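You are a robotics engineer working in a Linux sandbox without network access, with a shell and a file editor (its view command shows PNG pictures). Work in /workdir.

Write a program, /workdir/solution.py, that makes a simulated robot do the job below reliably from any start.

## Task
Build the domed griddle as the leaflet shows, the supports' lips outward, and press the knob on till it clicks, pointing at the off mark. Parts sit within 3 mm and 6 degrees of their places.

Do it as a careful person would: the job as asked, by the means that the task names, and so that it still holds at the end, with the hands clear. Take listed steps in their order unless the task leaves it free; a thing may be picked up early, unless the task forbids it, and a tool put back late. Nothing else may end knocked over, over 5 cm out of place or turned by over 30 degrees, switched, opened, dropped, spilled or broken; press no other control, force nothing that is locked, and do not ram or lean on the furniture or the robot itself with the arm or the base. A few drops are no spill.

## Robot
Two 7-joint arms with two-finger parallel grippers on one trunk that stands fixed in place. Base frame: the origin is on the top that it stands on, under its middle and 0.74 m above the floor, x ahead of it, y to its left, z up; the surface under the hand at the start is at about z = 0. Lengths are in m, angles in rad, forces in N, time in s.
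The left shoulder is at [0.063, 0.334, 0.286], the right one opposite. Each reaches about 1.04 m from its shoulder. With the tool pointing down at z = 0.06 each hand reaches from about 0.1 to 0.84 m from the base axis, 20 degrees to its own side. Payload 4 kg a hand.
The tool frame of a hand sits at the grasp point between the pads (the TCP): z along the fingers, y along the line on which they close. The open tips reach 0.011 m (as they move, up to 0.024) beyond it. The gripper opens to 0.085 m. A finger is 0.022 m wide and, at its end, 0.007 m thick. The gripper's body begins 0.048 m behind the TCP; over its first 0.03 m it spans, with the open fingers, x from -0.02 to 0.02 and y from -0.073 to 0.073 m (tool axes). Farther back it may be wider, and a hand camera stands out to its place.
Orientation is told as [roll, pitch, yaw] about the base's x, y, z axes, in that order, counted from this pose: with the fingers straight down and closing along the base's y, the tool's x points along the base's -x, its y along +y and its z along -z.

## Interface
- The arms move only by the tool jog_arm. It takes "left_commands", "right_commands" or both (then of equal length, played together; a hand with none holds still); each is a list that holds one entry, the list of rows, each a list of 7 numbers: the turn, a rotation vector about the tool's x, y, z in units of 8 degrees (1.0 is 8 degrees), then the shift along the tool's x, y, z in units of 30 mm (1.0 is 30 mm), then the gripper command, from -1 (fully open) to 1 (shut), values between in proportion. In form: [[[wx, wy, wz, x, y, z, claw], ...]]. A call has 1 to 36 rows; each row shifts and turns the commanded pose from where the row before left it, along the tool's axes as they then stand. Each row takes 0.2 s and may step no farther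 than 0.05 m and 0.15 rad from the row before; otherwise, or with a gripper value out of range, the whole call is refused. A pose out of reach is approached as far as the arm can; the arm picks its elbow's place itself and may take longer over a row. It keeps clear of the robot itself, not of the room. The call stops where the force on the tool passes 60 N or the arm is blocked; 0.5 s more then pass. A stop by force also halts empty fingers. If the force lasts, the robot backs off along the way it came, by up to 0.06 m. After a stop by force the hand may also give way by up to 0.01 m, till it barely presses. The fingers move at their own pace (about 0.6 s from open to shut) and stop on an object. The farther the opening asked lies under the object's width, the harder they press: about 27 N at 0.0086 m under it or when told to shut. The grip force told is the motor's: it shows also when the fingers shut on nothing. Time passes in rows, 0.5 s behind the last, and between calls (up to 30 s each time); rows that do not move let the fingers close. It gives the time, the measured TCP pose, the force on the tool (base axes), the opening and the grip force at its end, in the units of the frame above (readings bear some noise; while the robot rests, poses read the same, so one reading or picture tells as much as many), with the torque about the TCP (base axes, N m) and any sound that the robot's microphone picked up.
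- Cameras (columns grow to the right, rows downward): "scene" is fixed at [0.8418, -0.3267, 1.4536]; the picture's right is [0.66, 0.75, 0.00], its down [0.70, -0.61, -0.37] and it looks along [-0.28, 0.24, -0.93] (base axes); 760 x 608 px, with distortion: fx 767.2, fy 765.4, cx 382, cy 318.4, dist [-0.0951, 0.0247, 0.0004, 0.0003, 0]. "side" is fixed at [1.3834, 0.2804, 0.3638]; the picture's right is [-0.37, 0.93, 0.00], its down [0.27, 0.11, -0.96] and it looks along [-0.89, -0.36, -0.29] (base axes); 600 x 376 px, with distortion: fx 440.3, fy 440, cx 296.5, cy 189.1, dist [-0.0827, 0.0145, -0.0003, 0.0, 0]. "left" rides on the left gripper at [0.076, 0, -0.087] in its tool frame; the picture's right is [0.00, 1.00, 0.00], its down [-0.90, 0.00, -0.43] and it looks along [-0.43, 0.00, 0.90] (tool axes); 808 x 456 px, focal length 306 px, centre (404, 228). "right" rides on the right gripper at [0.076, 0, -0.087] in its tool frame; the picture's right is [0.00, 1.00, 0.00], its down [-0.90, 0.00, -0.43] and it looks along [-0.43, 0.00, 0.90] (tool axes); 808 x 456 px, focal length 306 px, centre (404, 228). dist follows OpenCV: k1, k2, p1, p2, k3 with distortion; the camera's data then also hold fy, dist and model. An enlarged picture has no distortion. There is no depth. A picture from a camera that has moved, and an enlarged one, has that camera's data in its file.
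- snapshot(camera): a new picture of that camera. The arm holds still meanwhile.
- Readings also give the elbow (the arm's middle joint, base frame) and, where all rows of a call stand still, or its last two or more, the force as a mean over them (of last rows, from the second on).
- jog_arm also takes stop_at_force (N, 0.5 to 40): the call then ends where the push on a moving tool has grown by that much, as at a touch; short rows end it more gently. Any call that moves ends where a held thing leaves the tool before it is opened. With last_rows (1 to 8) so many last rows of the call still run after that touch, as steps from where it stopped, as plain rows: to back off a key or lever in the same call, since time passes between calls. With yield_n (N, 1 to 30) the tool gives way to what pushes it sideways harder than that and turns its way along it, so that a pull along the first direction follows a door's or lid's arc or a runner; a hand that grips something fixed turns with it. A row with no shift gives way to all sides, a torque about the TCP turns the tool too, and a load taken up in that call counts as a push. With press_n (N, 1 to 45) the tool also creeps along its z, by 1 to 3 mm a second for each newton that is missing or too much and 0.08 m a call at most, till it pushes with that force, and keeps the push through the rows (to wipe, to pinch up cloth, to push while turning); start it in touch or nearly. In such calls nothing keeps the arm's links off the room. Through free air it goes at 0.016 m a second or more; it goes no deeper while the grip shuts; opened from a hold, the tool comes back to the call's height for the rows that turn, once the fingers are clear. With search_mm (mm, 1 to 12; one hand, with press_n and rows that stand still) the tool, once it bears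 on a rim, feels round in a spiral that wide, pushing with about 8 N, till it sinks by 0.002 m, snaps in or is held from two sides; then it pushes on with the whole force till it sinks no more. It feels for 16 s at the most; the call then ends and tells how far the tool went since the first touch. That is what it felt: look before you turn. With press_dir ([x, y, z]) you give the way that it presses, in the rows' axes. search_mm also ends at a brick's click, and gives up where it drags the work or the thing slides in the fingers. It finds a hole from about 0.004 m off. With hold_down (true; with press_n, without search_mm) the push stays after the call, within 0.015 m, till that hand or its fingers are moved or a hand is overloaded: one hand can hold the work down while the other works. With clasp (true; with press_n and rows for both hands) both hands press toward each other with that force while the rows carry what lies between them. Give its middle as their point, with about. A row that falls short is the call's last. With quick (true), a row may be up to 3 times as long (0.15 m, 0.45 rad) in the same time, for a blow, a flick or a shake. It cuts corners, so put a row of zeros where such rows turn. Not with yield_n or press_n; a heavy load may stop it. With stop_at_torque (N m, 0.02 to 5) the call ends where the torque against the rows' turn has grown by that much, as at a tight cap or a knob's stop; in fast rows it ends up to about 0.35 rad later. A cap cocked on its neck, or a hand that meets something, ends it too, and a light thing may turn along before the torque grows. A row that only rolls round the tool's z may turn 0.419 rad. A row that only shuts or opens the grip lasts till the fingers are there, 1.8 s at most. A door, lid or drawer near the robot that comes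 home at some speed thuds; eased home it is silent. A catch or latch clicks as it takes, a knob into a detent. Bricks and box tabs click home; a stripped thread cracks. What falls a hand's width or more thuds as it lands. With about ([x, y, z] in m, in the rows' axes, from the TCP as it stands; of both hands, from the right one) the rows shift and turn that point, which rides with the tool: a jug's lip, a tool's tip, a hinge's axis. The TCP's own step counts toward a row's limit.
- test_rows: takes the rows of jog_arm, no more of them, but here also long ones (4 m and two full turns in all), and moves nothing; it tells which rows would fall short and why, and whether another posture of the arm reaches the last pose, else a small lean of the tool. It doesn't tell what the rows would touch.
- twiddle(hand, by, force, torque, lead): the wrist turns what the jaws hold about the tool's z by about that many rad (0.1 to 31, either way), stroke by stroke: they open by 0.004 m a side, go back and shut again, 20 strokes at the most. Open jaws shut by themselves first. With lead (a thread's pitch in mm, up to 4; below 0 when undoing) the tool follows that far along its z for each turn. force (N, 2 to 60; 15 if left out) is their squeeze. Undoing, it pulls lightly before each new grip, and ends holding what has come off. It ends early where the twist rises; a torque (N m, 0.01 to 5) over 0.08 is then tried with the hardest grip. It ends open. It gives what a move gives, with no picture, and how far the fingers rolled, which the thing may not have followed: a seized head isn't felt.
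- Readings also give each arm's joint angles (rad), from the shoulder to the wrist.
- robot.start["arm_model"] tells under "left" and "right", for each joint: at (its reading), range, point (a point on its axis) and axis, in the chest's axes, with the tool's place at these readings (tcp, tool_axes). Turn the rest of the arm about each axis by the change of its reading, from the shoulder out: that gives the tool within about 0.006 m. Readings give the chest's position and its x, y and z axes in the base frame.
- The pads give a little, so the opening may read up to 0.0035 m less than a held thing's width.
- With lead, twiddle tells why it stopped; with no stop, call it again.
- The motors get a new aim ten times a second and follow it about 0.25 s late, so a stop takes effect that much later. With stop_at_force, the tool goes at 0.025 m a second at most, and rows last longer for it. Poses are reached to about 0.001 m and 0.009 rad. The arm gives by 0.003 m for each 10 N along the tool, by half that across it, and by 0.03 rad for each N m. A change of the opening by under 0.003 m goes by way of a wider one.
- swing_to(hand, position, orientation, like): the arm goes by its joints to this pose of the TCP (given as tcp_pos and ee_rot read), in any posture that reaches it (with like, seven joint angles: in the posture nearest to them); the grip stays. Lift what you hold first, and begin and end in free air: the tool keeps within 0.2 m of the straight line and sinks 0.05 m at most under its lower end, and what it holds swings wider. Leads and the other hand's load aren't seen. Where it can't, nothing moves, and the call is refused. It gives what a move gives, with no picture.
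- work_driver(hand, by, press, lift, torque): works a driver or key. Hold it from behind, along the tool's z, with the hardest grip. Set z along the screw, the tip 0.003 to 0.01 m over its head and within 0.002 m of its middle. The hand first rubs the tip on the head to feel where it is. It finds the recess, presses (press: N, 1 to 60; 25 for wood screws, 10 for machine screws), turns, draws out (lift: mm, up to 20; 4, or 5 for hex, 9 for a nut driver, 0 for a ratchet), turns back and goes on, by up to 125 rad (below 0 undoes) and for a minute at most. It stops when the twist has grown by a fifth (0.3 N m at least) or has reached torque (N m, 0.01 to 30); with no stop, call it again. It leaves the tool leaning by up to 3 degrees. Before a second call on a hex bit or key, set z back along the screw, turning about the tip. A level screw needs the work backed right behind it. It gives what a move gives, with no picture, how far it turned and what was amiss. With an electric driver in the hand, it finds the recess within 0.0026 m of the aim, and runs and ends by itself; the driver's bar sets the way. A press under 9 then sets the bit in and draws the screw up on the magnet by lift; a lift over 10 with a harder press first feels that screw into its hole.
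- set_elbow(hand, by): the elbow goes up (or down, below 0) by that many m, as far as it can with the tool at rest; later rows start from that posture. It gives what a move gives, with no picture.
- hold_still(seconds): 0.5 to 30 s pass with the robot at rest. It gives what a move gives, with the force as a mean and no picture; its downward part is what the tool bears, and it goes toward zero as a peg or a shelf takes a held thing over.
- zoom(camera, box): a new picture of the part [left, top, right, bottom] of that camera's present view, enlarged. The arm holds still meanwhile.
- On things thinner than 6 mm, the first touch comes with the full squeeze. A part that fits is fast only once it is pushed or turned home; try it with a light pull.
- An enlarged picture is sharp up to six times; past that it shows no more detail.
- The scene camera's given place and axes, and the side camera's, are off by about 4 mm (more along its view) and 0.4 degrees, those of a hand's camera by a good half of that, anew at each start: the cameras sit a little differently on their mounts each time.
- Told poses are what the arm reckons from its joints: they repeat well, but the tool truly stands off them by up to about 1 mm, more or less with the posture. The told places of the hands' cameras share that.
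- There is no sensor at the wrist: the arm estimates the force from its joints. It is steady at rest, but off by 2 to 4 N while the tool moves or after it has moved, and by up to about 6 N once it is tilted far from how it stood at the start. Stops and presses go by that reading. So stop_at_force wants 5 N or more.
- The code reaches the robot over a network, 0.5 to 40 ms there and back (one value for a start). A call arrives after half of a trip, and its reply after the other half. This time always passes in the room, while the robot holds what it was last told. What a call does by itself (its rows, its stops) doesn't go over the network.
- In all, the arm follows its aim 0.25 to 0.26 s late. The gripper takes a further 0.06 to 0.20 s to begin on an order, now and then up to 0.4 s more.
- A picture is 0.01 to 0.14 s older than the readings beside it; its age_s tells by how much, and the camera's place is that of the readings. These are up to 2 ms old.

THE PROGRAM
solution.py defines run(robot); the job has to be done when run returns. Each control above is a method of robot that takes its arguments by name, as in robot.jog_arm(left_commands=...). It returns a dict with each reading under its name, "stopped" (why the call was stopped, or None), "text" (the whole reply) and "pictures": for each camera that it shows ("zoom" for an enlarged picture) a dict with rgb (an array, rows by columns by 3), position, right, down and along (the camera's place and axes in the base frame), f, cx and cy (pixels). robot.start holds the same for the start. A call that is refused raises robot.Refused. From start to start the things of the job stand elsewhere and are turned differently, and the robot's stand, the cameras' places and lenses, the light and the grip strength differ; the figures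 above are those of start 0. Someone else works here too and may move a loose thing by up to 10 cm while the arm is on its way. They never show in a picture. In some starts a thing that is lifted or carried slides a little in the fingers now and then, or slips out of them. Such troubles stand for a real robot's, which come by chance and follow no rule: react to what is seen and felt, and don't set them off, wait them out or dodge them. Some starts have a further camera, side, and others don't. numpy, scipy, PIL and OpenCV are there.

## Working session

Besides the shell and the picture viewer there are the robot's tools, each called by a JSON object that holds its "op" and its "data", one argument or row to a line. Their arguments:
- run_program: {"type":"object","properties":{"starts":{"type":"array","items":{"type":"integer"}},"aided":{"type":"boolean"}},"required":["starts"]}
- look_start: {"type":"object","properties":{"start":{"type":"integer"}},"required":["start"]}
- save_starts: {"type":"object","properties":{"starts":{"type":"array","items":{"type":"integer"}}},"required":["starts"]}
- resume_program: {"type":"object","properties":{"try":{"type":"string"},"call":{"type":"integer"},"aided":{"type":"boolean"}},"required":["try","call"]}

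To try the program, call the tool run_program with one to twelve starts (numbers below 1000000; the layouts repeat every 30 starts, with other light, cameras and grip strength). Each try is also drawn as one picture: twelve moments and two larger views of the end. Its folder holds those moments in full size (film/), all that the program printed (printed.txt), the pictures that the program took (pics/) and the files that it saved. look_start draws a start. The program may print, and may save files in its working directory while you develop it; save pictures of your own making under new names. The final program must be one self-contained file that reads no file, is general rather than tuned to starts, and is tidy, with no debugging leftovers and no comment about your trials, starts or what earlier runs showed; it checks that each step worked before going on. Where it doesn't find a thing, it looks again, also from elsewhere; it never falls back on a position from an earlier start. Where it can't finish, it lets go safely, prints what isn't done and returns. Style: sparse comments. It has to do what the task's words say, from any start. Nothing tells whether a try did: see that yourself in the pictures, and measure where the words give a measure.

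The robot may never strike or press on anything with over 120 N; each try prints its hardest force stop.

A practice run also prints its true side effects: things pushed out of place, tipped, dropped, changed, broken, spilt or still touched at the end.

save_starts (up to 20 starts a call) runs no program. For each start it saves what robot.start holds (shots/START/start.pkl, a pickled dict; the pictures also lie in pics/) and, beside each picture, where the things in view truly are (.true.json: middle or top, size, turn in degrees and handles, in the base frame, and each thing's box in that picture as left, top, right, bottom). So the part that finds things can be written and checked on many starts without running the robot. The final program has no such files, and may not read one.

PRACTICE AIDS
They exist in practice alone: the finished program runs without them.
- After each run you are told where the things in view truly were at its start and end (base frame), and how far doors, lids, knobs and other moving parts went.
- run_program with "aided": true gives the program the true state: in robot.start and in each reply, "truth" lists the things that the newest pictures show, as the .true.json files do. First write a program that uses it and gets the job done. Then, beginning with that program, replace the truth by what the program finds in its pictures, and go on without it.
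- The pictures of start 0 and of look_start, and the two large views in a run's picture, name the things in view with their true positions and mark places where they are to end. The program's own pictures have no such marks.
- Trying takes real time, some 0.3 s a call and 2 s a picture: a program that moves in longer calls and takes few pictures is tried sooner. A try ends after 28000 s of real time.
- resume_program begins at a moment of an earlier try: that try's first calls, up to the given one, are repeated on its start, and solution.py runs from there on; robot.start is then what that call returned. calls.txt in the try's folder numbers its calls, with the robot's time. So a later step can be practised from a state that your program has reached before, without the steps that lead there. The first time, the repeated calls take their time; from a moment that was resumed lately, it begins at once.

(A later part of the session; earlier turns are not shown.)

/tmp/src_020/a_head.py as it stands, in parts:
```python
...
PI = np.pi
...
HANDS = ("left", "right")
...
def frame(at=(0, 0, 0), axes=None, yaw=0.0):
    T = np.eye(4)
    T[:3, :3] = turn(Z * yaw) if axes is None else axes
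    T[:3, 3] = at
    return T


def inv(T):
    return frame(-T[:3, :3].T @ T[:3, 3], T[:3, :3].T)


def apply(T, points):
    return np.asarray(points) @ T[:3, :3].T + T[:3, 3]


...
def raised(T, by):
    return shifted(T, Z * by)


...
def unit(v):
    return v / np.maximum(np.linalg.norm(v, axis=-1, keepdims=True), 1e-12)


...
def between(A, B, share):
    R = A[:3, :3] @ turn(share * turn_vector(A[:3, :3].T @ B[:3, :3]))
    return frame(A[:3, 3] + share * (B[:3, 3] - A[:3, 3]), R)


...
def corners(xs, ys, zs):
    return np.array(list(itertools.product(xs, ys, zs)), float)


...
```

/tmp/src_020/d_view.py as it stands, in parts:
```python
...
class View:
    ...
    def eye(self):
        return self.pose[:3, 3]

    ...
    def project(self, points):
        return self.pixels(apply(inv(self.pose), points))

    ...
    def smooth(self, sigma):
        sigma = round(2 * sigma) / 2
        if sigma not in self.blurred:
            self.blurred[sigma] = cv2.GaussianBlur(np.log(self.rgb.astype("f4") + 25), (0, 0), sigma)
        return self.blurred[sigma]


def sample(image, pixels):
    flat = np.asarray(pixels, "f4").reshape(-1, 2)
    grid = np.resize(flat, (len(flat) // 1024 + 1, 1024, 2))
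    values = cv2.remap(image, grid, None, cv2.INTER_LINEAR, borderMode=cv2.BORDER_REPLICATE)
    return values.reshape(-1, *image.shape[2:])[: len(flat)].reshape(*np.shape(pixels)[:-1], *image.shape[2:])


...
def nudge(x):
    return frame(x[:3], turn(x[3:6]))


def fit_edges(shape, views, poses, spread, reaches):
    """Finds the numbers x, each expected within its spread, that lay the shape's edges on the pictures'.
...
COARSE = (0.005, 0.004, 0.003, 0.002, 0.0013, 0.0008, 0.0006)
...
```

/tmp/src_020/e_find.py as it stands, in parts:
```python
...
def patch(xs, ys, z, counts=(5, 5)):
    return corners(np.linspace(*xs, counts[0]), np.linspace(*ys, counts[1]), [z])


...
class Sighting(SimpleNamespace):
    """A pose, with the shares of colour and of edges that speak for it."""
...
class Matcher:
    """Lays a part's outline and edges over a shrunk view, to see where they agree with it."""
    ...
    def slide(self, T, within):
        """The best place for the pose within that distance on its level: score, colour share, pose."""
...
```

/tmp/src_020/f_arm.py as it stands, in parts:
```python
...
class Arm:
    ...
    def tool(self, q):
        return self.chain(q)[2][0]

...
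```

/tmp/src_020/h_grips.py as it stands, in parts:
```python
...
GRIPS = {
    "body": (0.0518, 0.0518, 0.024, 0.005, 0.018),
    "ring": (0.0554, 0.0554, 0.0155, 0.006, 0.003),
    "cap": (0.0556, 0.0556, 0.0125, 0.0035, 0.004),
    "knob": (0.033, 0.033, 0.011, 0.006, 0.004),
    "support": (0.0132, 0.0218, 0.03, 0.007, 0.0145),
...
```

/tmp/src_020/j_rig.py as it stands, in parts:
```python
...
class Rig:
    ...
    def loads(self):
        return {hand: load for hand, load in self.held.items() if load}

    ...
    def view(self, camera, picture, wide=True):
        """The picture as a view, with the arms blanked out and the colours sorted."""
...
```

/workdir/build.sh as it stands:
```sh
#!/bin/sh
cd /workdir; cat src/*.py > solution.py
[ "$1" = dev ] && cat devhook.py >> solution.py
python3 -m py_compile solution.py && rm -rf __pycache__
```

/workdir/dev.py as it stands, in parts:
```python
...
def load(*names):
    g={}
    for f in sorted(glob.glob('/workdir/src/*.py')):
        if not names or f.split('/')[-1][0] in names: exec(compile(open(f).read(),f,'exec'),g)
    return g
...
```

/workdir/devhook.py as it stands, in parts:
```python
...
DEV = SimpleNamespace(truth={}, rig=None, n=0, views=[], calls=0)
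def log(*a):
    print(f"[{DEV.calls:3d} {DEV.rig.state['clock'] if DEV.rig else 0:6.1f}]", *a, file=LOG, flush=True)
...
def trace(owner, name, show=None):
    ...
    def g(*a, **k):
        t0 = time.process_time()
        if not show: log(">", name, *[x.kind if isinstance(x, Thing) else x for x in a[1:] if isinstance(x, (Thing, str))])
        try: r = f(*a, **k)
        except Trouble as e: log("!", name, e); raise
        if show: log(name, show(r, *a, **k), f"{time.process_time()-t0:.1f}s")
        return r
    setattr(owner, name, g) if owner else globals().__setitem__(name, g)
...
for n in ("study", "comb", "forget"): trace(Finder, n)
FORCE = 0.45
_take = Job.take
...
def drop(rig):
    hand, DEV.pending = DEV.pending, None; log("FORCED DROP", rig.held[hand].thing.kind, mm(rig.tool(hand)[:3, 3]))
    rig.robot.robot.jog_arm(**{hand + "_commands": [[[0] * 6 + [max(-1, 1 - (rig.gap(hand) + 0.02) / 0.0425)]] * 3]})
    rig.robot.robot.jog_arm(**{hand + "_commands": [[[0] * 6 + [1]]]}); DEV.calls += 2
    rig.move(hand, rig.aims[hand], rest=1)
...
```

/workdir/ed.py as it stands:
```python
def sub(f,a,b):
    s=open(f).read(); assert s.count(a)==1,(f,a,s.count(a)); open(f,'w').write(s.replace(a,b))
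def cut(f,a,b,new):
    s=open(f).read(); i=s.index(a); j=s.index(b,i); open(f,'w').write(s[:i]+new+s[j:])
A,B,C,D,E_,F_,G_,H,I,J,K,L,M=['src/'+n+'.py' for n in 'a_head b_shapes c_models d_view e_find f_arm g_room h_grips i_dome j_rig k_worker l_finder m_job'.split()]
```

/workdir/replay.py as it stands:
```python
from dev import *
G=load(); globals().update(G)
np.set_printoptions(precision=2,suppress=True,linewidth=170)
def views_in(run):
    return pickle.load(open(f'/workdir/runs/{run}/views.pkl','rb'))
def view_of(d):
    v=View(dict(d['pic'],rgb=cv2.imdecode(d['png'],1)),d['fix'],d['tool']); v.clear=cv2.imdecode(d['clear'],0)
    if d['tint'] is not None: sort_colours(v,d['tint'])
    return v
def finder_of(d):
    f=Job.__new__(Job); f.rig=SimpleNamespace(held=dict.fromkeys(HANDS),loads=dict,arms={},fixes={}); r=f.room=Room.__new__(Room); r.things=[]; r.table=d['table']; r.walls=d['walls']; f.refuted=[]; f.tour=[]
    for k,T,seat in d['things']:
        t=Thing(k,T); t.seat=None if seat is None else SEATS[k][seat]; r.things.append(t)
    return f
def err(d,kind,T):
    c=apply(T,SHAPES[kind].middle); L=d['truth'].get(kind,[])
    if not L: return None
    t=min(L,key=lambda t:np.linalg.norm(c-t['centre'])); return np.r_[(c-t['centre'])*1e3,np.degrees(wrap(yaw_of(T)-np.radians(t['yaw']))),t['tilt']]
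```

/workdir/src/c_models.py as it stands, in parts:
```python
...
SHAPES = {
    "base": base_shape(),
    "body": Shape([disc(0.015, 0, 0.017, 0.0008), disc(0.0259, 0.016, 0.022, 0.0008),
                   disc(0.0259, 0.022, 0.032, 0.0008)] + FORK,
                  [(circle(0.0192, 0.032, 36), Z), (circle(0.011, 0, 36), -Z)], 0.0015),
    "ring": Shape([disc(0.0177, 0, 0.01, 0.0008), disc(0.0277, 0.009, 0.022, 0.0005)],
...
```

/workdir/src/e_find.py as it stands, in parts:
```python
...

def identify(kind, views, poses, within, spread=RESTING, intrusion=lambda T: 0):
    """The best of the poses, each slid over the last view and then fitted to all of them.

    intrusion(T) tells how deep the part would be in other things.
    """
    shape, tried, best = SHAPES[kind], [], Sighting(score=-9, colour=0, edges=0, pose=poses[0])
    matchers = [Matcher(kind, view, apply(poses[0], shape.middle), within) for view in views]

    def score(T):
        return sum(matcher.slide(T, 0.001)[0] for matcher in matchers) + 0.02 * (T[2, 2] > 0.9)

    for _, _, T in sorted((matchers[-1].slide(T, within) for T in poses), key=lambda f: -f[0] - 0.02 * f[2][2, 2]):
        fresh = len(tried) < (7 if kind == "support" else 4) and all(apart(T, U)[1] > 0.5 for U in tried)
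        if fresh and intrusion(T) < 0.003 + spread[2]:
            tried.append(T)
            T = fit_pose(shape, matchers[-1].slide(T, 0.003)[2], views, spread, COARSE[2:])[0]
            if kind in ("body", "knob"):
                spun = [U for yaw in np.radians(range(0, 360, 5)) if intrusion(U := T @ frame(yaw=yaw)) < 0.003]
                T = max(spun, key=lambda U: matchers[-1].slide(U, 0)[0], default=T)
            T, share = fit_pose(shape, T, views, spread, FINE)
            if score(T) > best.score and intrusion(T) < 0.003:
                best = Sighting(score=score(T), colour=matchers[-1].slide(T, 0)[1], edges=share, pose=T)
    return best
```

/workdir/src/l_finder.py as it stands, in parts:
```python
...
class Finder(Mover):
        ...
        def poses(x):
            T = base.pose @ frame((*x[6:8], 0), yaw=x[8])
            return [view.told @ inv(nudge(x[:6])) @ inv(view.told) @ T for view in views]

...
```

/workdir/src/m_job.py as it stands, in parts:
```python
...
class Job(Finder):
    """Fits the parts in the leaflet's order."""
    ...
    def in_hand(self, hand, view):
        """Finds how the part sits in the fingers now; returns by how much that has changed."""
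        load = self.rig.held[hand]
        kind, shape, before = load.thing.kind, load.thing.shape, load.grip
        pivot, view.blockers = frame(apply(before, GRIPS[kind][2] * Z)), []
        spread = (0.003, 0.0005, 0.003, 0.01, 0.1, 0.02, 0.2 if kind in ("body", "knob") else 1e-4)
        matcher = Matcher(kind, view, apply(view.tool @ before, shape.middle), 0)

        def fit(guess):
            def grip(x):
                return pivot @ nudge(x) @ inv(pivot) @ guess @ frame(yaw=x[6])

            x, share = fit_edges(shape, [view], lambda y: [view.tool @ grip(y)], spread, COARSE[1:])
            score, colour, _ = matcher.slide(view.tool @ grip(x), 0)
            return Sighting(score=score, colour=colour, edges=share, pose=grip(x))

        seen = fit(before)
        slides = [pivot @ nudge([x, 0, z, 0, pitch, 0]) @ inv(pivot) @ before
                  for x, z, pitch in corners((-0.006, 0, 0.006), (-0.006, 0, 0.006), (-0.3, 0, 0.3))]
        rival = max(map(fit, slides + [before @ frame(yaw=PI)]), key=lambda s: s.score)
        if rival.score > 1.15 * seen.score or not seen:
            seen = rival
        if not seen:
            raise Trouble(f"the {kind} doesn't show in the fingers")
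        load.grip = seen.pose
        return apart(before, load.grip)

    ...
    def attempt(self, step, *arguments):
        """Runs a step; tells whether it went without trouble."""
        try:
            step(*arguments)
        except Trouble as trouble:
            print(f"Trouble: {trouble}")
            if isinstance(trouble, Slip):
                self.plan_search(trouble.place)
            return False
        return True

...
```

```bash
cd /workdir && cat > t9.py <<'E'
from replay import *
from multiprocessing import Pool
def cases():
    out=[]
    for p in sorted(glob.glob('/workdir/runs/0[12][0789]_*/views.pkl')):
        run=p.split('/')[-2]; first=True
        if run[:3] not in ('017','018','019','020'): continue
        for d in views_in(run):
            if not d['held']: first=True
            elif not d['wide'] and d['camera'] in d['held'] and first and d['tint'] is not None:
                first=False; out.append((run,d))
    return out
if __name__=='__main__':
    C=cases(); pickle.dump(C,open('/tmp/heldcases.pkl','wb')); print(len(C))
    for run,d in C:
        k,g=d['held'][d['camera']]; e=err(d,k,d['tool']@g)
        if np.linalg.norm(e[:3])>2.8: print(run,d['call'],k,'world',e[:3],'tool',d['tool'][:3,:3].T@e[:3],'tilt',e[4],'lean',np.degrees(np.arccos(-d['tool'][2,2]*.9999)).round())
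E
python3 t9.py
```

```text
255
017_start5 53 ring world [ 2.65  0.91 -0.08] tool [ 2.48  0.   -1.31] tilt 0.0 lean 30.0
018_start24 645 support world [ 0.2  -0.77  2.77] tool [ 1.   -0.79 -2.58] tilt 0.0 lean 20.0
018_start28 136 support world [-0.14 -0.14  2.96] tool [-0.9  -0.16 -2.82] tilt 1.0 lean 20.0
018_start3 151 support world [-0.1   2.17  2.19] tool [2.96 0.85 0.11] tilt 1.0 lean 50.0
018_start3 210 support world [-0.03 -0.1   5.96] tool [ 0.01 -0.11 -5.96] tilt 0.0 lean 1.0
019_start18 262 support world [-0.46 -0.42  5.35] tool [-1.46 -0.37 -5.17] tilt 1.0 lean 10.0
019_start4 148 support world [-1.2   0.02  3.09] tool [-1.58 -0.55 -2.86] tilt 0.0 lean 10.0
020_start1 93 cap world [-0.21  0.07  3.84] tool [-0.88 -0.08 -3.75] tilt 1.0 lean 10.0
020_start10 405 support world [ 3.54 -2.45 -1.49] tool [1.61 0.42 4.24] tilt 165.0 lean 50.0
020_start15 29 body world [-1.82  2.9   0.83] tool [-3.36  0.67 -0.83] tilt 0.0 lean 1.0
020_start15 350 support world [-0.76 -0.52  4.86] tool [-0.8  -0.49 -4.86] tilt 0.0 lean 1.0
020_start3 343 support world [-0.02  0.17  3.48] tool [ 2.1   0.01 -2.78] tilt 2.0 lean 40.0
```

```bash
cd /workdir && export OMP_NUM_THREADS=1 OPENBLAS_NUM_THREADS=1 && cat > t10.py <<'E'
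from replay import *
from multiprocessing import Pool
C=pickle.load(open('/tmp/heldcases.pkl','rb'))
def variant(kind,view,before,sx,sz,sp,aligned,starts,gain):
    shape=SHAPES[kind]; view.blockers=[]
    down=-view.tool[2,:3]*[1,0,1]; down=unit(down)
    pivot=frame(apply(before,GRIPS[kind][2]*Z),np.c_[np.cross(Y,down),Y,down] if aligned else np.eye(3))
    spread=(sx,0.0005,sz,0.01,sp,0.02,0.2 if kind in ("body","knob") else 1e-4)
    matcher=Matcher(kind,view,apply(view.tool@before,shape.middle),0)
    def fit(guess):
        grip=lambda x: pivot@nudge(x)@inv(pivot)@guess@frame(yaw=x[6])
        x,share=fit_edges(shape,[view],lambda y:[view.tool@grip(y)],spread,COARSE[1:])
        score,colour,_=matcher.slide(view.tool@grip(x),0)
        return Sighting(score=score,colour=colour,edges=share,pose=grip(x))
    seen=fit(before)
    slides=[pivot@nudge([x,0,z,0,p,0])@inv(pivot)@before for x,z,p in starts]
    rival=max(map(fit,slides+[before@frame(yaw=PI)]),key=lambda s:s.score)
    if rival.score>gain*seen.score or not seen: seen=rival
    return seen.pose
full=corners((-0.006,0,0.006),(-0.006,0,0.006),(-0.3,0,0.3))
VAR={'now':(0.003,0.003,0.1,False,full,1.15),
 'a':(0.001,0.004,0.1,True,full,1.15),
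 'b':(0.0005,0.004,0.03,True,full,1.15),
 'c':(0.0003,0.003,0.015,True,full,1.15),
 'd':(0.0002,0.002,0.01,True,full,1.15)}
def work(c):
    run,d=c; k,g=d['held'][d['camera']]; v=view_of(d); out={}
    e0=err(d,k,v.tool@g)
    if e0[4]>20 or np.linalg.norm(e0[:3])>2.8: return None
    for up in (0,0.005):
        b=inv(v.tool)@raised(v.tool@g,up); out['prior',up]=err(d,k,v.tool@b)
        for n,a in VAR.items(): out[n,up]=err(d,k,v.tool@variant(k,v,b,*a))
    return k,out
if __name__=='__main__':
    cv2.setNumThreads(1)
    with Pool(2) as P: R=[r for r in P.map(work,C,4) if r]
    pickle.dump(R,open('/tmp/t10.pkl','wb'))
    for kinds in (('support',),('body',),('ring','cap'),('knob',)):
        print(kinds,sum(k in kinds for k,_ in R))
        for key in R[0][1]:
            E=np.array([o[key] for k,o in R if k in kinds])
            print('  ',key,'lat',np.percentile(np.linalg.norm(E[:,:2],axis=1),[50,90,97,100]),'z',np.percentile(E[:,2],[0,3,50,97,100]),'yaw',np.percentile(np.abs(E[:,3]),[50,90,100]) if kinds[0]!='ring' else '')
E
time python3 t10.py
```

```text
Still running in the background as job /tmp/bash_jobs.1000/f3a845581c14 (pid 6732).
```

```bash
cat /tmp/bash_jobs.1000/f3a845581c14/stdout /tmp/bash_jobs.1000/f3a845581c14/stderr
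```

```text
('support',) 100
   ('prior', 0) lat [0.87 1.74 2.15 2.56] z [-1.64 -1.29 -0.05  1.87  2.58] yaw [  0.26   0.6  179.78]
   ('now', 0) lat [0.69 1.41 1.75 3.62] z [-6.26 -0.84  0.23  1.55  2.11] yaw [  0.25   0.64 179.95]
   ('a', 0) lat [0.78 1.63 1.98 2.46] z [-1.4  -1.09  0.24  1.49  1.91] yaw [  0.24   0.6  179.9 ]
   ('b', 0) lat [0.87 1.65 2.04 4.53] z [-4.9  -1.49  0.12  1.66  2.2 ] yaw [  0.24   0.59 179.92]
   ('c', 0) lat [0.89 1.66 2.12 2.61] z [-5.12 -1.26  0.26  1.62  2.13] yaw [  0.24   0.59 179.92]
   ('d', 0) lat [0.9  1.7  2.14 2.61] z [-7.33 -1.46  0.04  1.62  2.06] yaw [  0.24   0.61 179.92]
   ('prior', 0.005) lat [0.87 1.74 2.15 2.56] z [3.36 3.71 4.95 6.87 7.58] yaw [  0.26   0.6  179.78]
   ('now', 0.005) lat [1.39 3.32 4.15 5.5 ] z [-2.16 -1.95  1.59  5.58  6.35] yaw [  0.25   0.64 179.87]
   ('a', 0.005) lat [0.91 2.47 5.07 5.88] z [-3.26 -2.8   0.47  5.57  6.27] yaw [  0.25   0.59 179.89]
   ('b', 0.005) lat [0.91 1.97 4.62 7.27] z [-3.14 -2.91  0.35  5.39 11.26] yaw [  0.25   0.59 179.91]
   ('c', 0.005) lat [0.95 2.66 5.6  7.22] z [-3.1  -2.53  0.03  5.19 11.35] yaw [  0.25   0.58 179.92]
   ('d', 0.005) lat [0.99 4.1  6.03 7.2 ] z [-3.27 -2.51 -0.21  5.35 11.31] yaw [  0.26   0.6  179.92]
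('body',) 38
   ('prior', 0) lat [1.   1.54 1.9  2.48] z [-0.79 -0.72  0.08  1.3   1.42] yaw [0.32 1.17 2.89]
   ('now', 0) lat [0.83 1.35 1.72 1.86] z [-0.22  0.44  1.13  1.77  1.85] yaw [0.35 0.67 1.12]
   ('a', 0) lat [0.77 1.31 1.85 1.9 ] z [-0.47 -0.19  1.11  1.66  1.71] yaw [0.34 0.68 1.2 ]
   ('b', 0) lat [0.9  1.48 1.99 2.07] z [-0.93 -0.22  1.    1.56  2.34] yaw [0.36 0.77 1.2 ]
   ('c', 0) lat [0.91 1.59 2.04 2.38] z [-0.87 -0.18  0.99  1.55  2.7 ] yaw [0.4  0.89 1.44]
   ('d', 0) lat [0.96 1.6  2.05 2.37] z [-0.81 -0.28  0.88  1.52  2.54] yaw [0.4  0.99 1.59]
   ('prior', 0.005) lat [1.   1.54 1.9  2.48] z [4.21 4.28 5.08 6.3  6.42] yaw [0.32 1.17 2.89]
   ('now', 0.005) lat [0.85 1.51 1.89 2.  ] z [0.58 0.74 1.34 2.43 3.19] yaw [0.33 0.62 0.82]
   ('a', 0.005) lat [0.8  1.37 1.83 1.91] z [-0.78  0.45  1.2   1.86  2.03] yaw [0.34 0.7  1.19]
   ('b', 0.005) lat [0.83 1.51 2.05 2.24] z [-1.    0.19  1.05  1.75  2.52] yaw [0.31 0.73 1.24]
   ('c', 0.005) lat [0.94 1.61 2.08 2.44] z [-0.9  -0.24  1.05  1.78  2.91] yaw [0.39 0.86 1.54]
   ('d', 0.005) lat [0.99 1.62 2.1  2.41] z [-0.84 -0.55  0.99  3.91  4.2 ] yaw [0.39 1.09 1.63]
('ring', 'cap') 72
   ('prior', 0) lat [0.85 1.55 1.83 2.03] z [-0.95 -0.81  0.47  1.76  1.85] yaw 
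   ('now', 0) lat [0.99 1.8  1.98 2.29] z [-0.15  0.09  1.22  2.05  2.27] yaw 
   ('a', 0) lat [0.79 1.67 1.82 2.28] z [-0.98 -0.78  0.67  2.17  2.3 ] yaw 
   ('b', 0) lat [0.81 1.58 1.76 2.24] z [-1.27 -0.66  0.57  2.14  2.58] yaw 
   ('c', 0) lat [0.84 1.56 1.76 2.22] z [-1.31 -0.84  0.56  2.12  2.65] yaw 
   ('d', 0) lat [0.87 1.57 1.76 2.19] z [-1.12 -0.83  0.54  2.11  2.64] yaw 
   ('prior', 0.005) lat [0.85 1.55 1.83 2.03] z [4.05 4.19 5.47 6.76 6.85] yaw 
   ('now', 0.005) lat [1.58 2.88 3.36 3.76] z [-0.7  -0.15  2.06  4.11  4.92] yaw 
   ('a', 0.005) lat [0.91 1.79 2.14 4.53] z [-0.76 -0.49  1.    2.82  3.73] yaw 
   ('b', 0.005) lat [0.85 1.62 2.04 4.45] z [-1.35 -0.64  0.82  2.45  3.02] yaw 
   ('c', 0.005) lat [0.86 1.59 2.04 4.42] z [-1.38 -0.85  0.83  2.76  3.02] yaw 
   ('d', 0.005) lat [0.84 1.58 2.05 4.41] z [-1.2  -0.94  0.61  2.85  3.1 ] yaw 
('knob',) 33
   ('prior', 0) lat [0.83 1.69 1.99 2.29] z [-1.4  -1.02 -0.31  1.12  1.8 ] yaw [0.9  2.82 8.42]
   ('now', 0) lat [0.63 1.31 1.45 1.48] z [-0.3  -0.27  0.86  1.7   1.85] yaw [0.69 2.51 4.91]
   ('a', 0) lat [0.65 1.48 1.58 2.21] z [-1.23 -0.47  0.8   1.61  1.96] yaw [0.66 2.49 3.56]
   ('b', 0) lat [0.76 1.61 1.89 2.25] z [-1.48 -1.    0.82  1.63  2.04] yaw [0.84 2.16 3.57]
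   ('c', 0) lat [0.8  1.65 1.96 2.26] z [-1.44 -1.09  0.77  1.79  2.06] yaw [0.97 2.26 3.69]
   ('d', 0) lat [0.83 1.67 1.99 2.26] z [-1.11 -1.05  0.7   1.86  2.05] yaw [1.03 2.29 3.73]
   ('prior', 0.005) lat [0.83 1.69 1.99 2.29] z [3.6  3.98 4.69 6.12 6.8 ] yaw [0.9  2.82 8.42]
   ('now', 0.005) lat [0.96 2.11 3.01 3.12] z [-1.59 -1.13  1.63  3.05  4.45] yaw [0.65 2.03 3.57]
   ('a', 0.005) lat [0.68 1.55 1.74 2.3 ] z [-2.14 -0.59  1.08  2.2   4.32] yaw [0.61 2.63 8.89]
   ('b', 0.005) lat [0.78 1.67 1.81 2.29] z [-2.21 -1.16  0.82  2.21  4.15] yaw [0.7  2.22 3.8 ]
   ('c', 0.005) lat [0.83 1.7  1.92 2.27] z [-2.2  -1.2   0.78  2.22  4.  ] yaw [0.77 2.31 3.85]
   ('d', 0.005) lat [0.84 1.72 1.96 2.26] z [-2.13 -1.66  0.7   2.24  4.  ] yaw [0.63 2.38 4.55]

real	9m50.731s
user	19m12.585s
sys	0m2.816s
```

```bash
cd /workdir && export OMP_NUM_THREADS=1 OPENBLAS_NUM_THREADS=1 && python3 - <<'E'
from ed import *
sub(M,'''        pivot, view.blockers = frame(apply(before, GRIPS[kind][2] * Z)), []
        spread = (0.003, 0.0005, 0.003, 0.01, 0.1, 0.02, 0.2 if kind in ("body", "knob") else 1e-4)
''','''        down, view.blockers = unit(view.tool[2, :3] * [-1, 0, -1]), []
        pivot = frame(apply(before, GRIPS[kind][2] * Z), np.c_[np.cross(Y, down), Y, down])
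        spread = (0.001, 0.0005, 0.004, 0.01, 0.1, 0.02, 0.2 if kind in ("body", "knob") else 1e-4)
''')
E
cat > regshow.py <<'E'
import pickle,sys,numpy as np
np.set_printoptions(precision=1,suppress=True,linewidth=170)
R=pickle.load(open(f'/tmp/{sys.argv[1]}.pkl','rb')); bad=0
for run,call,k,ok,col,edg,tilt,e in R:
    wrong=np.linalg.norm(e[:3])>3 or abs(tilt-e[4])>12 or (k in('knob','body','support') and e[4]<20 and abs(e[3])>8)
    if wrong or not ok: bad+=1; print(run,call,k,ok,f'{col:.2f} {edg:.2f} tilt{tilt:.0f}',e)
print(bad,'of',len(R))
E
python3 reg.py ex knob k_old 018 019 020; python3 regshow.py k_old
python3 - <<'E'
from ed import *
sub(E_,'''    def score(T):
        return sum(matcher.slide(T, 0.001)[0] for matcher in matchers) + 0.02 * (T[2, 2] > 0.9)
''','''    def score(T):
        return sum(matcher.slide(T, 0.001)[0] for matcher in matchers) + 0.02 * (T[2, 2] > 0.9 and kind != "knob")
''')
E
python3 reg.py ex knob k_new 018 019 020; python3 regshow.py k_new
```

```text
97
020_start3 417 knob True 0.57 0.57 tilt0 [  0.7   0.2  -0.7 129.2 180. ]
020_start3 420 knob True 0.58 0.60 tilt0 [  0.8   0.7  -0.7 159.2 180. ]
020_start3 426 knob True 0.57 0.56 tilt0 [  0.4   0.5  -0.7 139.6 180. ]
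020_start3 429 knob True 0.45 0.63 tilt0 [  -0.9    1.4   -0.7 -136.6  180. ]
4 of 97
97
018_start0 179 knob True 0.29 0.65 tilt180 [ -0.3  -0.7  -0.7 -33.5   0. ]
018_start28 189 knob True 0.47 0.64 tilt180 [ -0.5   0.3  -0.8 138.8   0. ]
019_start18 310 knob True 0.33 0.63 tilt180 [  0.4  -0.1  -0.7 152.    0. ]
019_start2 222 knob True 0.44 0.65 tilt180 [-0.3  0.3 -0.8 15.   0. ]
019_start2 225 knob True 0.43 0.64 tilt180 [ -0.3   0.4  -0.8 -54.    0. ]
019_start8 238 knob True 0.43 0.64 tilt180 [   0.8    0.9   -0.7 -144.3    0. ]
020_start10 574 knob True 0.42 0.63 tilt180 [   0.4   -0.1   -0.8 -164.6    0. ]
020_start15 433 knob True 0.47 0.65 tilt180 [  1.4   1.2  -0.7 113.4   0. ]
020_start15 451 knob True 0.45 0.62 tilt180 [ 1.   0.8 -0.7 10.3  0. ]
020_start16 225 knob True 0.44 0.68 tilt180 [ -0.1  -0.2  -0.7 100.3   0. ]
020_start3 401 knob True 0.52 0.66 tilt180 [ -1.6   0.   -0.8 -34.5   0. ]
020_start3 467 knob True 0.48 0.65 tilt180 [ -0.9  -0.   -0.8 -47.6   0. ]
020_start3 470 knob True 0.46 0.66 tilt180 [ -0.7   0.   -0.8 -28.4   0. ]
020_start5 210 knob True 0.41 0.64 tilt180 [  0.5  -0.6  -0.8 -75.4   0. ]
020_start5 213 knob True 0.40 0.63 tilt180 [  0.3  -0.4  -0.8 -19.6   0. ]
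15 of 97
```

```bash
cd /workdir && export OMP_NUM_THREADS=1 OPENBLAS_NUM_THREADS=1 && python3 - <<'E'
from ed import *
sub(E_,'''    def score(T):
        return sum(matcher.slide(T, 0.001)[0] for matcher in matchers) + 0.02 * (T[2, 2] > 0.9 and kind != "knob")
''','''    def score(T):
        marked = sum(pointer_vote(view, T) for view in views) if kind == "knob" else 0
        return sum(matcher.slide(T, 0.001)[0] for matcher in matchers) + 0.02 * (T[2, 2] > 0.9) + 0.05 * marked
''')
sub(E_,'''def identify(kind''','''def pointer_vote(view, T):
    """From -1 to 1: whether a knob's pointer shows brighter than the rest of its top; 0 if that is turned away."""
    if unit(view.eye - T[:3, 3]) @ T[:3, 2] < 0.3:
        return 0
    stripe = patch((0, 0), (0.004, 0.012), 0.021, (1, 5))
    light, dark = (sample(view.smooth(1), view.project(apply(T, stripe * [1, side, 1]))).mean() for side in (1, -1))
    return np.clip((light - dark) / 0.3 - 1, -1, 1)


def identify(kind''')
E
python3 reg.py ex knob k_new 018 019 020; python3 regshow.py k_new; time python3 reg.py ex body,ring,cap,support a_new 019 020; python3 regshow.py a_new
```

```text
97
0 of 97
695
019_start16 60 body True 0.58 0.67 tilt56 [ 3.4 -0.1  1.5 10.6 55. ]
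019_start17 34 body True 0.63 0.39 tilt0 [ 5.6 -1.9  8.   1.2 19. ]
019_start17 37 body False 0.60 0.35 tilt0 [ 5.6 -1.3  8.   0.4 19. ]
019_start17 45 body True 0.61 0.40 tilt0 [ 4.9 -1.4  8.   0.5 18. ]
019_start17 48 body True 0.62 0.38 tilt0 [ 5.8 -1.2  8.   1.6 18. ]
019_start17 56 body True 0.59 0.43 tilt0 [ 4.1 -0.9  8.   1.2 18. ]
019_start17 59 body True 0.60 0.37 tilt0 [ 5.5 -1.1  8.   1.5 18. ]
019_start17 67 body True 0.62 0.44 tilt0 [ 5.  -1.3  8.   0.1 17. ]
019_start17 70 body False 0.62 0.31 tilt0 [ 5.7 -0.3  8.   1.6 17. ]
019_start17 78 body True 0.60 0.44 tilt0 [ 5.  -1.   7.9  0.4 17. ]
019_start17 81 body True 0.61 0.36 tilt0 [ 5.8 -1.1  8.   1.6 17. ]
019_start17 89 body True 0.61 0.43 tilt0 [ 4.8 -0.7  8.   2.1 17. ]
019_start17 92 body True 0.61 0.38 tilt0 [ 5.5 -0.5  8.   2.5 17. ]
019_start17 100 body True 0.60 0.39 tilt0 [ 4.4 -1.1  7.9  5.3 17. ]
019_start17 103 body True 0.62 0.35 tilt0 [ 5.1  0.   8.   0.6 17. ]
019_start17 111 body True 0.60 0.43 tilt0 [ 4.9 -0.7  8.   2.3 17. ]
019_start17 114 body True 0.62 0.35 tilt0 [ 5.2  0.4  8.  -0.  17. ]
019_start17 122 body True 0.61 0.43 tilt0 [ 4.4 -1.   6.9  1.2 17. ]
019_start17 125 body False 0.62 0.35 tilt0 [ 4.9 -0.1  7.  -0.2 17. ]
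019_start17 133 body True 0.61 0.42 tilt0 [ 4.6 -1.5  7.   1.7 17. ]
019_start17 136 body True 0.61 0.37 tilt0 [ 5.  -1.4  7.   2.2 17. ]
019_start17 144 body True 0.61 0.42 tilt0 [ 4.4 -1.   8.   1.5 15. ]
019_start17 147 body True 0.61 0.38 tilt0 [ 4.9 -0.7  8.   1.5 15. ]
019_start17 155 body True 0.61 0.42 tilt0 [ 3.8 -0.7  6.9  2.1 17. ]
019_start17 158 body True 0.61 0.37 tilt0 [ 4.5 -0.7  7.   2.1 17. ]
019_start17 166 body True 0.61 0.40 tilt0 [ 4.2 -1.8  7.   2.2 17. ]
019_start17 169 body False 0.62 0.34 tilt0 [ 4.9 -0.7  7.   0.2 17. ]
019_start17 177 body True 0.61 0.41 tilt0 [ 4.  -1.   7.   2.2 17. ]
019_start17 180 body False 0.62 0.34 tilt0 [ 4.5  0.4  7.   1.1 17. ]
019_start17 188 body True 0.61 0.43 tilt0 [ 3.7 -1.5  7.   1.5 16. ]
019_start17 191 body False 0.62 0.34 tilt0 [ 4.5 -0.5  7.   1.  16. ]
019_start17 199 body True 0.60 0.40 tilt0 [ 3.7 -1.9  7.   2.6 17. ]
019_start17 202 body False 0.62 0.32 tilt0 [ 4.4 -0.6  7.   1.2 17. ]
019_start17 210 body True 0.61 0.40 tilt0 [ 3.9 -1.9  7.   1.1 17. ]
019_start17 213 body False 0.61 0.35 tilt0 [ 4.3 -1.6  7.   1.1 17. ]
019_start17 221 body True 0.61 0.41 tilt0 [ 3.6 -1.7  7.   1.1 17. ]
019_start17 224 body False 0.61 0.31 tilt0 [ 4.4 -0.   7.   0.3 17. ]
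019_start17 232 body True 0.62 0.43 tilt0 [ 3.9 -1.8  6.9  1.8 16. ]
019_start17 235 body False 0.63 0.33 tilt0 [ 4.5 -0.6  7.   0.2 16. ]
019_start18 48 body True 0.49 0.51 tilt180 [  0.2  -0.4  -4.    3.  173. ]
019_start18 52 body True 0.53 0.51 tilt180 [  1.4   0.4  -4.   -0.7 173. ]
020_start1 159 support True 0.56 0.48 tilt90 [-2.3 -1.6 -2.4 -5.  90. ]
020_start1 264 support False 0.71 0.33 tilt0 [ -3.4  -4.2  18.9 -75.7  90. ]
020_start1 268 support False 0.72 0.25 tilt0 [ 1.9  5.9 18.8 89.6 90. ]
020_start1 280 support True 0.84 0.49 tilt90 [-7.9 -3.7 -0.4 17.6 90. ]
020_start1 284 support True 0.84 0.46 tilt90 [-7.  -0.2 -0.4 16.1 90. ]
020_start1 302 support False -0.95 0.25 tilt0 [20.5 -4.8 18.8 16.6 90. ]
020_start1 306 support False -0.34 0.06 tilt0 [ 45.8 -36.5  18.9 105.7  90. ]
020_start10 331 support True 0.87 0.79 tilt90 [ -8.7   1.4  -3.1  87.1 105. ]
020_start10 337 support False 0.44 0.31 tilt0 [ 16.4   8.8  11.8 177.9 105. ]
020_start10 340 support True 0.75 0.47 tilt90 [ -6.1  -4.8  -7.4  80.3 105. ]
020_start10 355 support False 0.58 0.31 tilt90 [  8.3  -5.6  -7.4 -60.3 105. ]
020_start10 358 support False 0.57 0.35 tilt90 [  8.2  -4.   -7.4 -60.3 105. ]
020_start10 374 support False 0.58 0.31 tilt0 [ 12.6   4.7  11.8 -12.8 105. ]
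020_start10 378 support False 0.58 0.31 tilt0 [ 12.9   4.8  11.9 -12.8 105. ]
020_start10 382 support True 0.35 0.46 tilt0 [-21.5   2.   11.8  -7.3 105. ]
020_start10 389 support True 0.33 0.59 tilt0 [ 18.   -0.6  11.8 179.7 105. ]
020_start10 392 support True 0.41 0.54 tilt0 [  17.2   -1.    11.8 -179.9  105. ]
020_start10 427 support False -0.51 0.01 tilt0 [ -53.1   -6.4   11.8 -133.   105. ]
020_start10 431 support False -0.93 0.46 tilt0 [ 11.9  -1.4  11.9  92.  105. ]
020_start10 443 support True 0.68 0.47 tilt90 [ -4.4   2.5  -0.1 -92.2  90. ]
020_start12 60 body True 0.60 0.65 tilt56 [ 3.1 -0.3  1.5  9.9 55. ]
020_start15 117 body False 0.18 0.34 tilt0 [-3.1 -3.6 -2.   3.7 55. ]
020_start15 259 support True 0.63 0.52 tilt0 [ 7.  -4.2 14.9 18.8 90. ]
020_start15 263 support True 0.79 0.57 tilt0 [  -6.5    3.6   14.8 -159.5   90. ]
020_start15 266 support True 0.80 0.58 tilt0 [  -6.7    3.8   14.9 -159.4   90. ]
020_start15 302 support False -0.46 0.06 tilt0 [-26.6  40.2  14.9 141.9  90. ]
020_start15 305 support False -0.99 0.01 tilt0 [ -5.   26.   14.9 -38.7  90. ]
020_start19 81 body True 0.58 0.72 tilt56 [ 2.6  1.9  0.9  4.2 56. ]
020_start19 87 body True 0.60 0.72 tilt56 [ 2.8  2.   0.9  4.  56. ]
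020_start19 93 body True 0.64 0.73 tilt56 [ 2.5  1.8  0.9  4.3 56. ]
020_start19 99 body True 0.62 0.73 tilt56 [ 2.5  2.1  0.9  4.4 56. ]
020_start19 105 body True 0.63 0.74 tilt56 [ 2.5  2.1  0.9  4.2 56. ]
020_start19 111 body True 0.64 0.72 tilt56 [ 2.8  2.   0.9  4.5 56. ]
020_start19 117 body True 0.61 0.74 tilt56 [ 2.6  2.2  0.9  4.4 56. ]
020_start19 123 body True 0.62 0.72 tilt56 [ 2.7  2.1  0.9  4.  56. ]
020_start19 129 body True 0.62 0.73 tilt56 [ 2.7  2.   0.9  4.3 56. ]
020_start19 135 body True 0.63 0.72 tilt56 [ 2.7  2.   0.9  3.9 56. ]
020_start19 141 body True 0.64 0.73 tilt56 [ 2.7  1.8  0.9  4.1 56. ]
020_start19 147 body True 0.63 0.70 tilt56 [ 2.8  1.5  0.9  4.5 56. ]
020_start19 153 body True 0.59 0.71 tilt56 [ 2.9  1.7  0.9  4.3 56. ]
020_start19 159 body True 0.52 0.72 tilt56 [ 2.5  2.2  0.9  4.5 56. ]
020_start19 165 body True 0.61 0.73 tilt56 [ 2.4  2.   0.9  4.1 56. ]
020_start19 171 body True 0.59 0.73 tilt56 [ 2.7  1.8  0.9  4.4 56. ]
020_start19 177 body True 0.54 0.72 tilt56 [ 2.7  2.   0.9  4.6 56. ]
020_start19 183 body True 0.59 0.72 tilt56 [ 2.8  1.7  0.9  4.2 56. ]
020_start19 189 body True 0.61 0.73 tilt56 [ 2.6  2.2  0.9  4.4 56. ]
020_start19 195 body True 0.61 0.71 tilt56 [ 2.7  1.7  0.9  4.7 56. ]
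020_start19 201 body True 0.59 0.73 tilt56 [ 2.6  1.7  0.9  4.5 56. ]
020_start19 207 body True 0.58 0.72 tilt56 [ 2.8  1.8  0.9  4.6 56. ]
020_start19 213 body True 0.61 0.73 tilt56 [ 2.7  1.9  0.9  4.5 56. ]
020_start19 219 body True 0.62 0.73 tilt56 [ 2.5  1.9  0.9  4.3 56. ]
020_start19 225 body True 0.62 0.73 tilt56 [ 2.7  1.8  0.9  4.3 56. ]
020_start19 231 body True 0.60 0.73 tilt56 [ 2.7  1.8  0.9  4.4 56. ]
020_start19 237 body True 0.63 0.73 tilt56 [ 2.7  1.9  0.9  4.5 56. ]
020_start19 243 body True 0.63 0.73 tilt56 [ 2.8  1.8  0.9  4.3 56. ]
020_start19 249 body True 0.60 0.73 tilt56 [ 2.7  2.3  0.9  4.3 56. ]
020_start19 255 body True 0.62 0.72 tilt56 [ 2.4  1.8  0.9  3.7 56. ]
020_start19 261 body True 0.62 0.75 tilt56 [ 2.5  2.   0.9  4.3 56. ]
020_start19 267 body True 0.59 0.72 tilt56 [ 2.5  2.1  0.9  4.1 56. ]
020_start19 273 body True 0.64 0.73 tilt56 [ 2.6  2.   0.9  4.4 56. ]
020_start19 279 body True 0.64 0.73 tilt56 [ 2.5  1.9  0.9  4.5 56. ]
020_start19 285 body True 0.62 0.72 tilt56 [ 2.6  1.9  0.9  4.6 56. ]
020_start19 291 body True 0.62 0.72 tilt56 [ 2.6  2.1  0.9  4.8 56. ]
020_start19 297 body True 0.61 0.73 tilt56 [ 2.4  2.2  0.9  4.2 56. ]
020_start19 303 body True 0.62 0.73 tilt56 [ 2.7  2.   0.9  4.4 56. ]
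020_start19 309 body True 0.61 0.73 tilt56 [ 2.7  1.9  0.9  4.2 56. ]
020_start19 315 body True 0.61 0.71 tilt56 [ 2.9  2.   0.9  4.7 56. ]
020_start19 321 body True 0.55 0.73 tilt56 [ 2.4  2.2  0.9  4.5 56. ]
020_start19 327 body True 0.59 0.71 tilt56 [ 2.5  1.5  0.8  3.9 56. ]
020_start3 35 body True -0.04 0.59 tilt56 [  8.   -6.4   8.6 132.9  55. ]
020_start3 289 support True 0.53 0.40 tilt0 [-16.8   2.6  18.9 -79.8  90. ]
020_start5 190 support True 0.79 0.54 tilt0 [ 0.9  1.9 -0.2 -9.3  0. ]
113 of 695
real	5m30.093s
user	10m9.923s
sys	0m2.139s
```

```bash
cd /workdir && python3 - <<'E'
from ed import *
sub(M,'''        except Trouble as trouble:
            print(f"Trouble: {trouble}")''','''        except (Trouble, LookupError, ValueError, cv2.error) as trouble:
            print(f"Trouble: {trouble}")''')
sub('devhook.py','''        except Trouble as e: log("!", name, e); raise
''','''        except Trouble as e: log("!", name, e); raise
        except Exception: log("!!!", traceback.format_exc()); raise
''')
sub('devhook.py','FORCE = 0.45','''FORCE = 0.0
DOME_SLIP = True
_carry = Job.carry
def carry(s, *poses, **k):
    if DOME_SLIP and len(s.rig.loads()) == 2 and len(poses) == 2 and not hasattr(DEV, "domed"):
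        DEV.domed = True; _carry(s, poses[0], between(poses[0], poses[1], DEV.rng.choice([0.05, 0.3, 0.6, 0.95])))
        DEV.pending = HANDS[DEV.rng.integers(2)]; drop(s.rig)
    return _carry(s, *poses, **k)
Job.carry = carry''')
E
./build.sh dev
```

```text
(no output)
```

{"op": "run_program", "data": {
  "starts": [0,9,20,22],
  "aided": true
}}

```text
start 0: the program ran to its end; ended at 463 s after 267 calls; force stops 0; side effects: none; picture: runs/021_start0/film.png
truly, at the start (base frame, m): griddle base middle [0.495, -0.087, 0.034], turned -179.0 degrees; burner body middle [0.414, 0.129, 0.016], turned 19.0 degrees; flame ring middle [0.224, -0.322, 0.011], turned -129.0 degrees; burner cap middle [0.201, 0.029, 0.009], turned -97.0 degrees; dome support middle [0.269, -0.119, 0.007], turned -137.0 degrees; dome support middle [0.158, -0.147, 0.026], turned -177.0 degrees; dome support middle [0.048, -0.101, 0.026], turned 45.0 degrees; griddle dome middle [0.791, -0.035, 0.028], turned 54.0 degrees; control knob middle [0.285, -0.079, 0.011], turned -63.0 degrees; leaflet middle [0.542, -0.357, 0.133], turned 177.0 degrees
truly, at the end (base frame, m): griddle base middle [0.495, -0.087, 0.034], turned -179.0 degrees; burner body middle [0.488, -0.111, 0.04], turned -179.0 degrees; flame ring middle [0.495, -0.11, 0.059], turned -142.0 degrees; burner cap middle [0.495, -0.11, 0.072], turned -111.0 degrees; dome support middle [0.497, -0.207, 0.067], turned -90.0 degrees; dome support middle [0.411, -0.063, 0.067], turned 152.0 degrees; dome support middle [0.578, -0.06, 0.067], turned 31.0 degrees; griddle dome middle [0.496, -0.109, 0.11], turned 1.0 degrees; control knob middle [0.493, 0.018, 0.052], turned -178.0 degrees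; leaflet middle [0.542, -0.357, 0.133], turned 177.0 degrees
Trouble: the dome slipped out of the fingers
The griddle is built.
calls 267 clock 462.8

start 9: the program ran to its end; ended at 1125 s after 645 calls; force stops 0; side effects: none; picture: runs/021_start9/film.png
truly, at the start (base frame, m): griddle base middle [0.449, 0.038, 0.034], turned 165.0 degrees; burner body middle [0.195, -0.336, 0.016], turned -86.0 degrees; flame ring middle [0.112, 0.004, 0.011], turned 9.0 degrees; burner cap middle [0.25, -0.114, 0.009], turned 67.0 degrees; dome support middle [0.333, -0.193, 0.026], turned 30.0 degrees; dome support middle [0.22, -0.185, 0.031], turned 0.0 degrees; dome support middle [0.12, -0.267, 0.026], turned -150.0 degrees; griddle dome middle [0.777, -0.044, 0.028], turned 106.0 degrees; control knob middle [0.242, -0.016, 0.011], turned -160.0 degrees; leaflet middle [0.501, -0.35, 0.133], turned -178.0 degrees
truly, at the end (base frame, m): griddle base middle [0.449, 0.038, 0.034], turned 165.0 degrees; burner body middle [0.437, 0.018, 0.04], turned 166.0 degrees; flame ring middle [0.444, 0.016, 0.059], turned 39.0 degrees; burner cap middle [0.445, 0.016, 0.072], turned 109.0 degrees; dome support middle [0.374, 0.084, 0.067], turned 135.0 degrees; dome support middle [0.537, 0.042, 0.067], turned 16.0 degrees; dome support middle [0.419, -0.078, 0.067], turned -104.0 degrees; griddle dome middle [0.49, 0.028, 0.083], turned 177.0 degrees; control knob middle [0.476, 0.14, 0.052], turned 165.0 degrees
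Trouble: the knob isn't gripped
Trouble: the knob isn't where it was
Trouble: the dome slipped out of the fingers
Trouble: the dome isn't where it was
Trouble: the dome is nowhere to be seen
Trouble: the dome is nowhere to be seen
Trouble: the dome isn't where it was
Trouble: the dome is nowhere to be seen
Trouble: the dome is nowhere to be seen
Trouble: the dome is nowhere to be seen
Trouble: the dome is nowhere to be seen
Trouble: the dome is nowhere to be seen
Trouble: the dome is nowhere to be seen
Trouble: the dome is nowhere to be seen
Trouble: the dome is nowhere to be seen
Trouble: the dome is nowhere to be seen
Trouble: the dome is nowhere to be seen
Trouble: the dome is nowhere to be seen
Trouble: the dome is nowhere to be seen
Trouble: the dome is nowhere to be seen
Trouble: the dome is nowhere to be seen
Trouble: the dome is nowhere to be seen
Trouble: the dome is nowhere to be seen
Trouble: the dome is nowhere to be seen
Trouble: the dome is nowhere to be seen
Trouble: the dome is nowhere to be seen
Trouble: the dome is nowhere to be seen
Trouble: the dome is nowhere to be seen
Trouble: the dome is nowhere to be seen
Trouble: the dome is nowhere to be seen
Not done: dome
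calls 645 clock 1125.3

start 20: the program ran to its end; ended at 835 s after 377 calls; force stops 0; side effects: none; picture: runs/021_start20/film.png
truly, at the start (base frame, m): griddle base middle [0.323, 0.147, 0.034], turned -144.0 degrees; burner body middle [0.025, 0.114, 0.016], turned -156.0 degrees; flame ring middle [0.084, -0.118, 0.011], turned -10.0 degrees; burner cap middle [0.264, -0.256, 0.009], turned 131.0 degrees; dome support middle [0.325, -0.088, 0.026], turned 112.0 degrees; dome support middle [0.278, -0.128, 0.026], turned 141.0 degrees; dome support middle [0.196, -0.207, 0.026], turned -15.0 degrees; griddle dome middle [0.414, 0.43, 0.028], turned 131.0 degrees; control knob middle [0.106, 0.051, 0.011], turned 167.0 degrees; leaflet middle [0.537, -0.062, 0.133], turned -135.0 degrees
truly, at the end (base frame, m): griddle base middle [0.323, 0.147, 0.034], turned -144.0 degrees; burner body middle [0.331, 0.124, 0.04], turned -145.0 degrees; flame ring middle [0.336, 0.127, 0.059], turned -3.0 degrees; burner cap middle [0.336, 0.127, 0.072], turned 107.0 degrees; dome support middle [0.24, 0.118, 0.067], turned -175.0 degrees; dome support middle [0.376, 0.218, 0.067], turned 67.0 degrees; dome support middle [0.394, 0.05, 0.067], turned -54.0 degrees; griddle dome middle [0.387, 0.26, 0.063], turned 177.0 degrees; control knob middle [0.261, 0.232, 0.052], turned -145.0 degrees; leaflet middle [0.537, -0.062, 0.133], turned -135.0 degrees
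Trouble: the knob can't be put there with this grip
Trouble: the dome slipped out of the fingers
Trouble: the dome isn't where it was
Trouble: the dome isn't where it was
Trouble: the dome isn't where it was
Trouble: the dome isn't where it was
Trouble: the dome isn't where it was
Trouble: the dome isn't where it was
Trouble: the dome isn't where it was
Trouble: the dome isn't where it was
Trouble: the dome isn't where it was
Trouble: the dome isn't where it was
Trouble: the dome isn't where it was
Trouble: the dome isn't where it was
Trouble: the dome isn't where it was
Trouble: the dome is out of reach
Trouble: the dome isn't where it was
Trouble: the dome isn't where it was
Trouble: the dome isn't where it was
Trouble: the dome isn't where it was
Trouble: the dome has moved
Trouble: the dome isn't where it was
Trouble: the dome isn't where it was
Trouble: the dome isn't where it was
Trouble: the dome isn't where it was
Trouble: the dome isn't where it was
Trouble: the dome isn't where it was
Trouble: the dome isn't where it was
Trouble: the dome isn't where it was
Trouble: the dome isn't where it was
Not done: dome
calls 377 clock 834.5

start 22: the program ran to its end; ended at 574 s after 381 calls; force stops 0; side effects: none; picture: runs/021_start22/film.png
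truly, at the start (base frame, m): griddle base middle [0.353, 0.18, 0.034], turned -78.0 degrees; burner body middle [0.184, -0.049, 0.016], turned -37.0 degrees; flame ring middle [0.251, -0.177, 0.011], turned -158.0 degrees; burner cap middle [0.348, -0.14, 0.009], turned -59.0 degrees; dome support middle [0.457, -0.042, 0.026], turned 58.0 degrees; dome support middle [0.57, -0.076, 0.026], turned 1.0 degrees; dome support middle [0.524, -0.192, 0.026], turned 30.0 degrees; griddle dome middle [0.3, 0.561, 0.028], turned 34.0 degrees; control knob middle [0.407, -0.026, 0.011], turned 152.0 degrees; leaflet middle [0.659, 0.208, 0.133], turned -94.0 degrees
truly, at the end (base frame, m): griddle base middle [0.353, 0.18, 0.034], turned -78.0 degrees; flame ring middle [0.374, 0.185, 0.059], turned -149.0 degrees; burner cap middle [0.374, 0.185, 0.072], turned 12.0 degrees; dome support middle [0.311, 0.257, 0.067], turned 132.0 degrees; dome support middle [0.47, 0.205, 0.067], turned 13.0 degrees; dome support middle [0.344, 0.092, 0.067], turned -109.0 degrees; griddle dome middle [0.376, 0.185, 0.11], turned 101.0 degrees; control knob middle [0.25, 0.159, 0.052], turned -78.0 degrees; leaflet middle [0.659, 0.208, 0.133], turned -94.0 degrees
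Trouble: the body can't be put there with this grip
Trouble: the dome has moved
Trouble: the dome slipped out of the fingers
Trouble: the dome slipped out of the fingers
The griddle is built.
calls 381 clock 573.8
```

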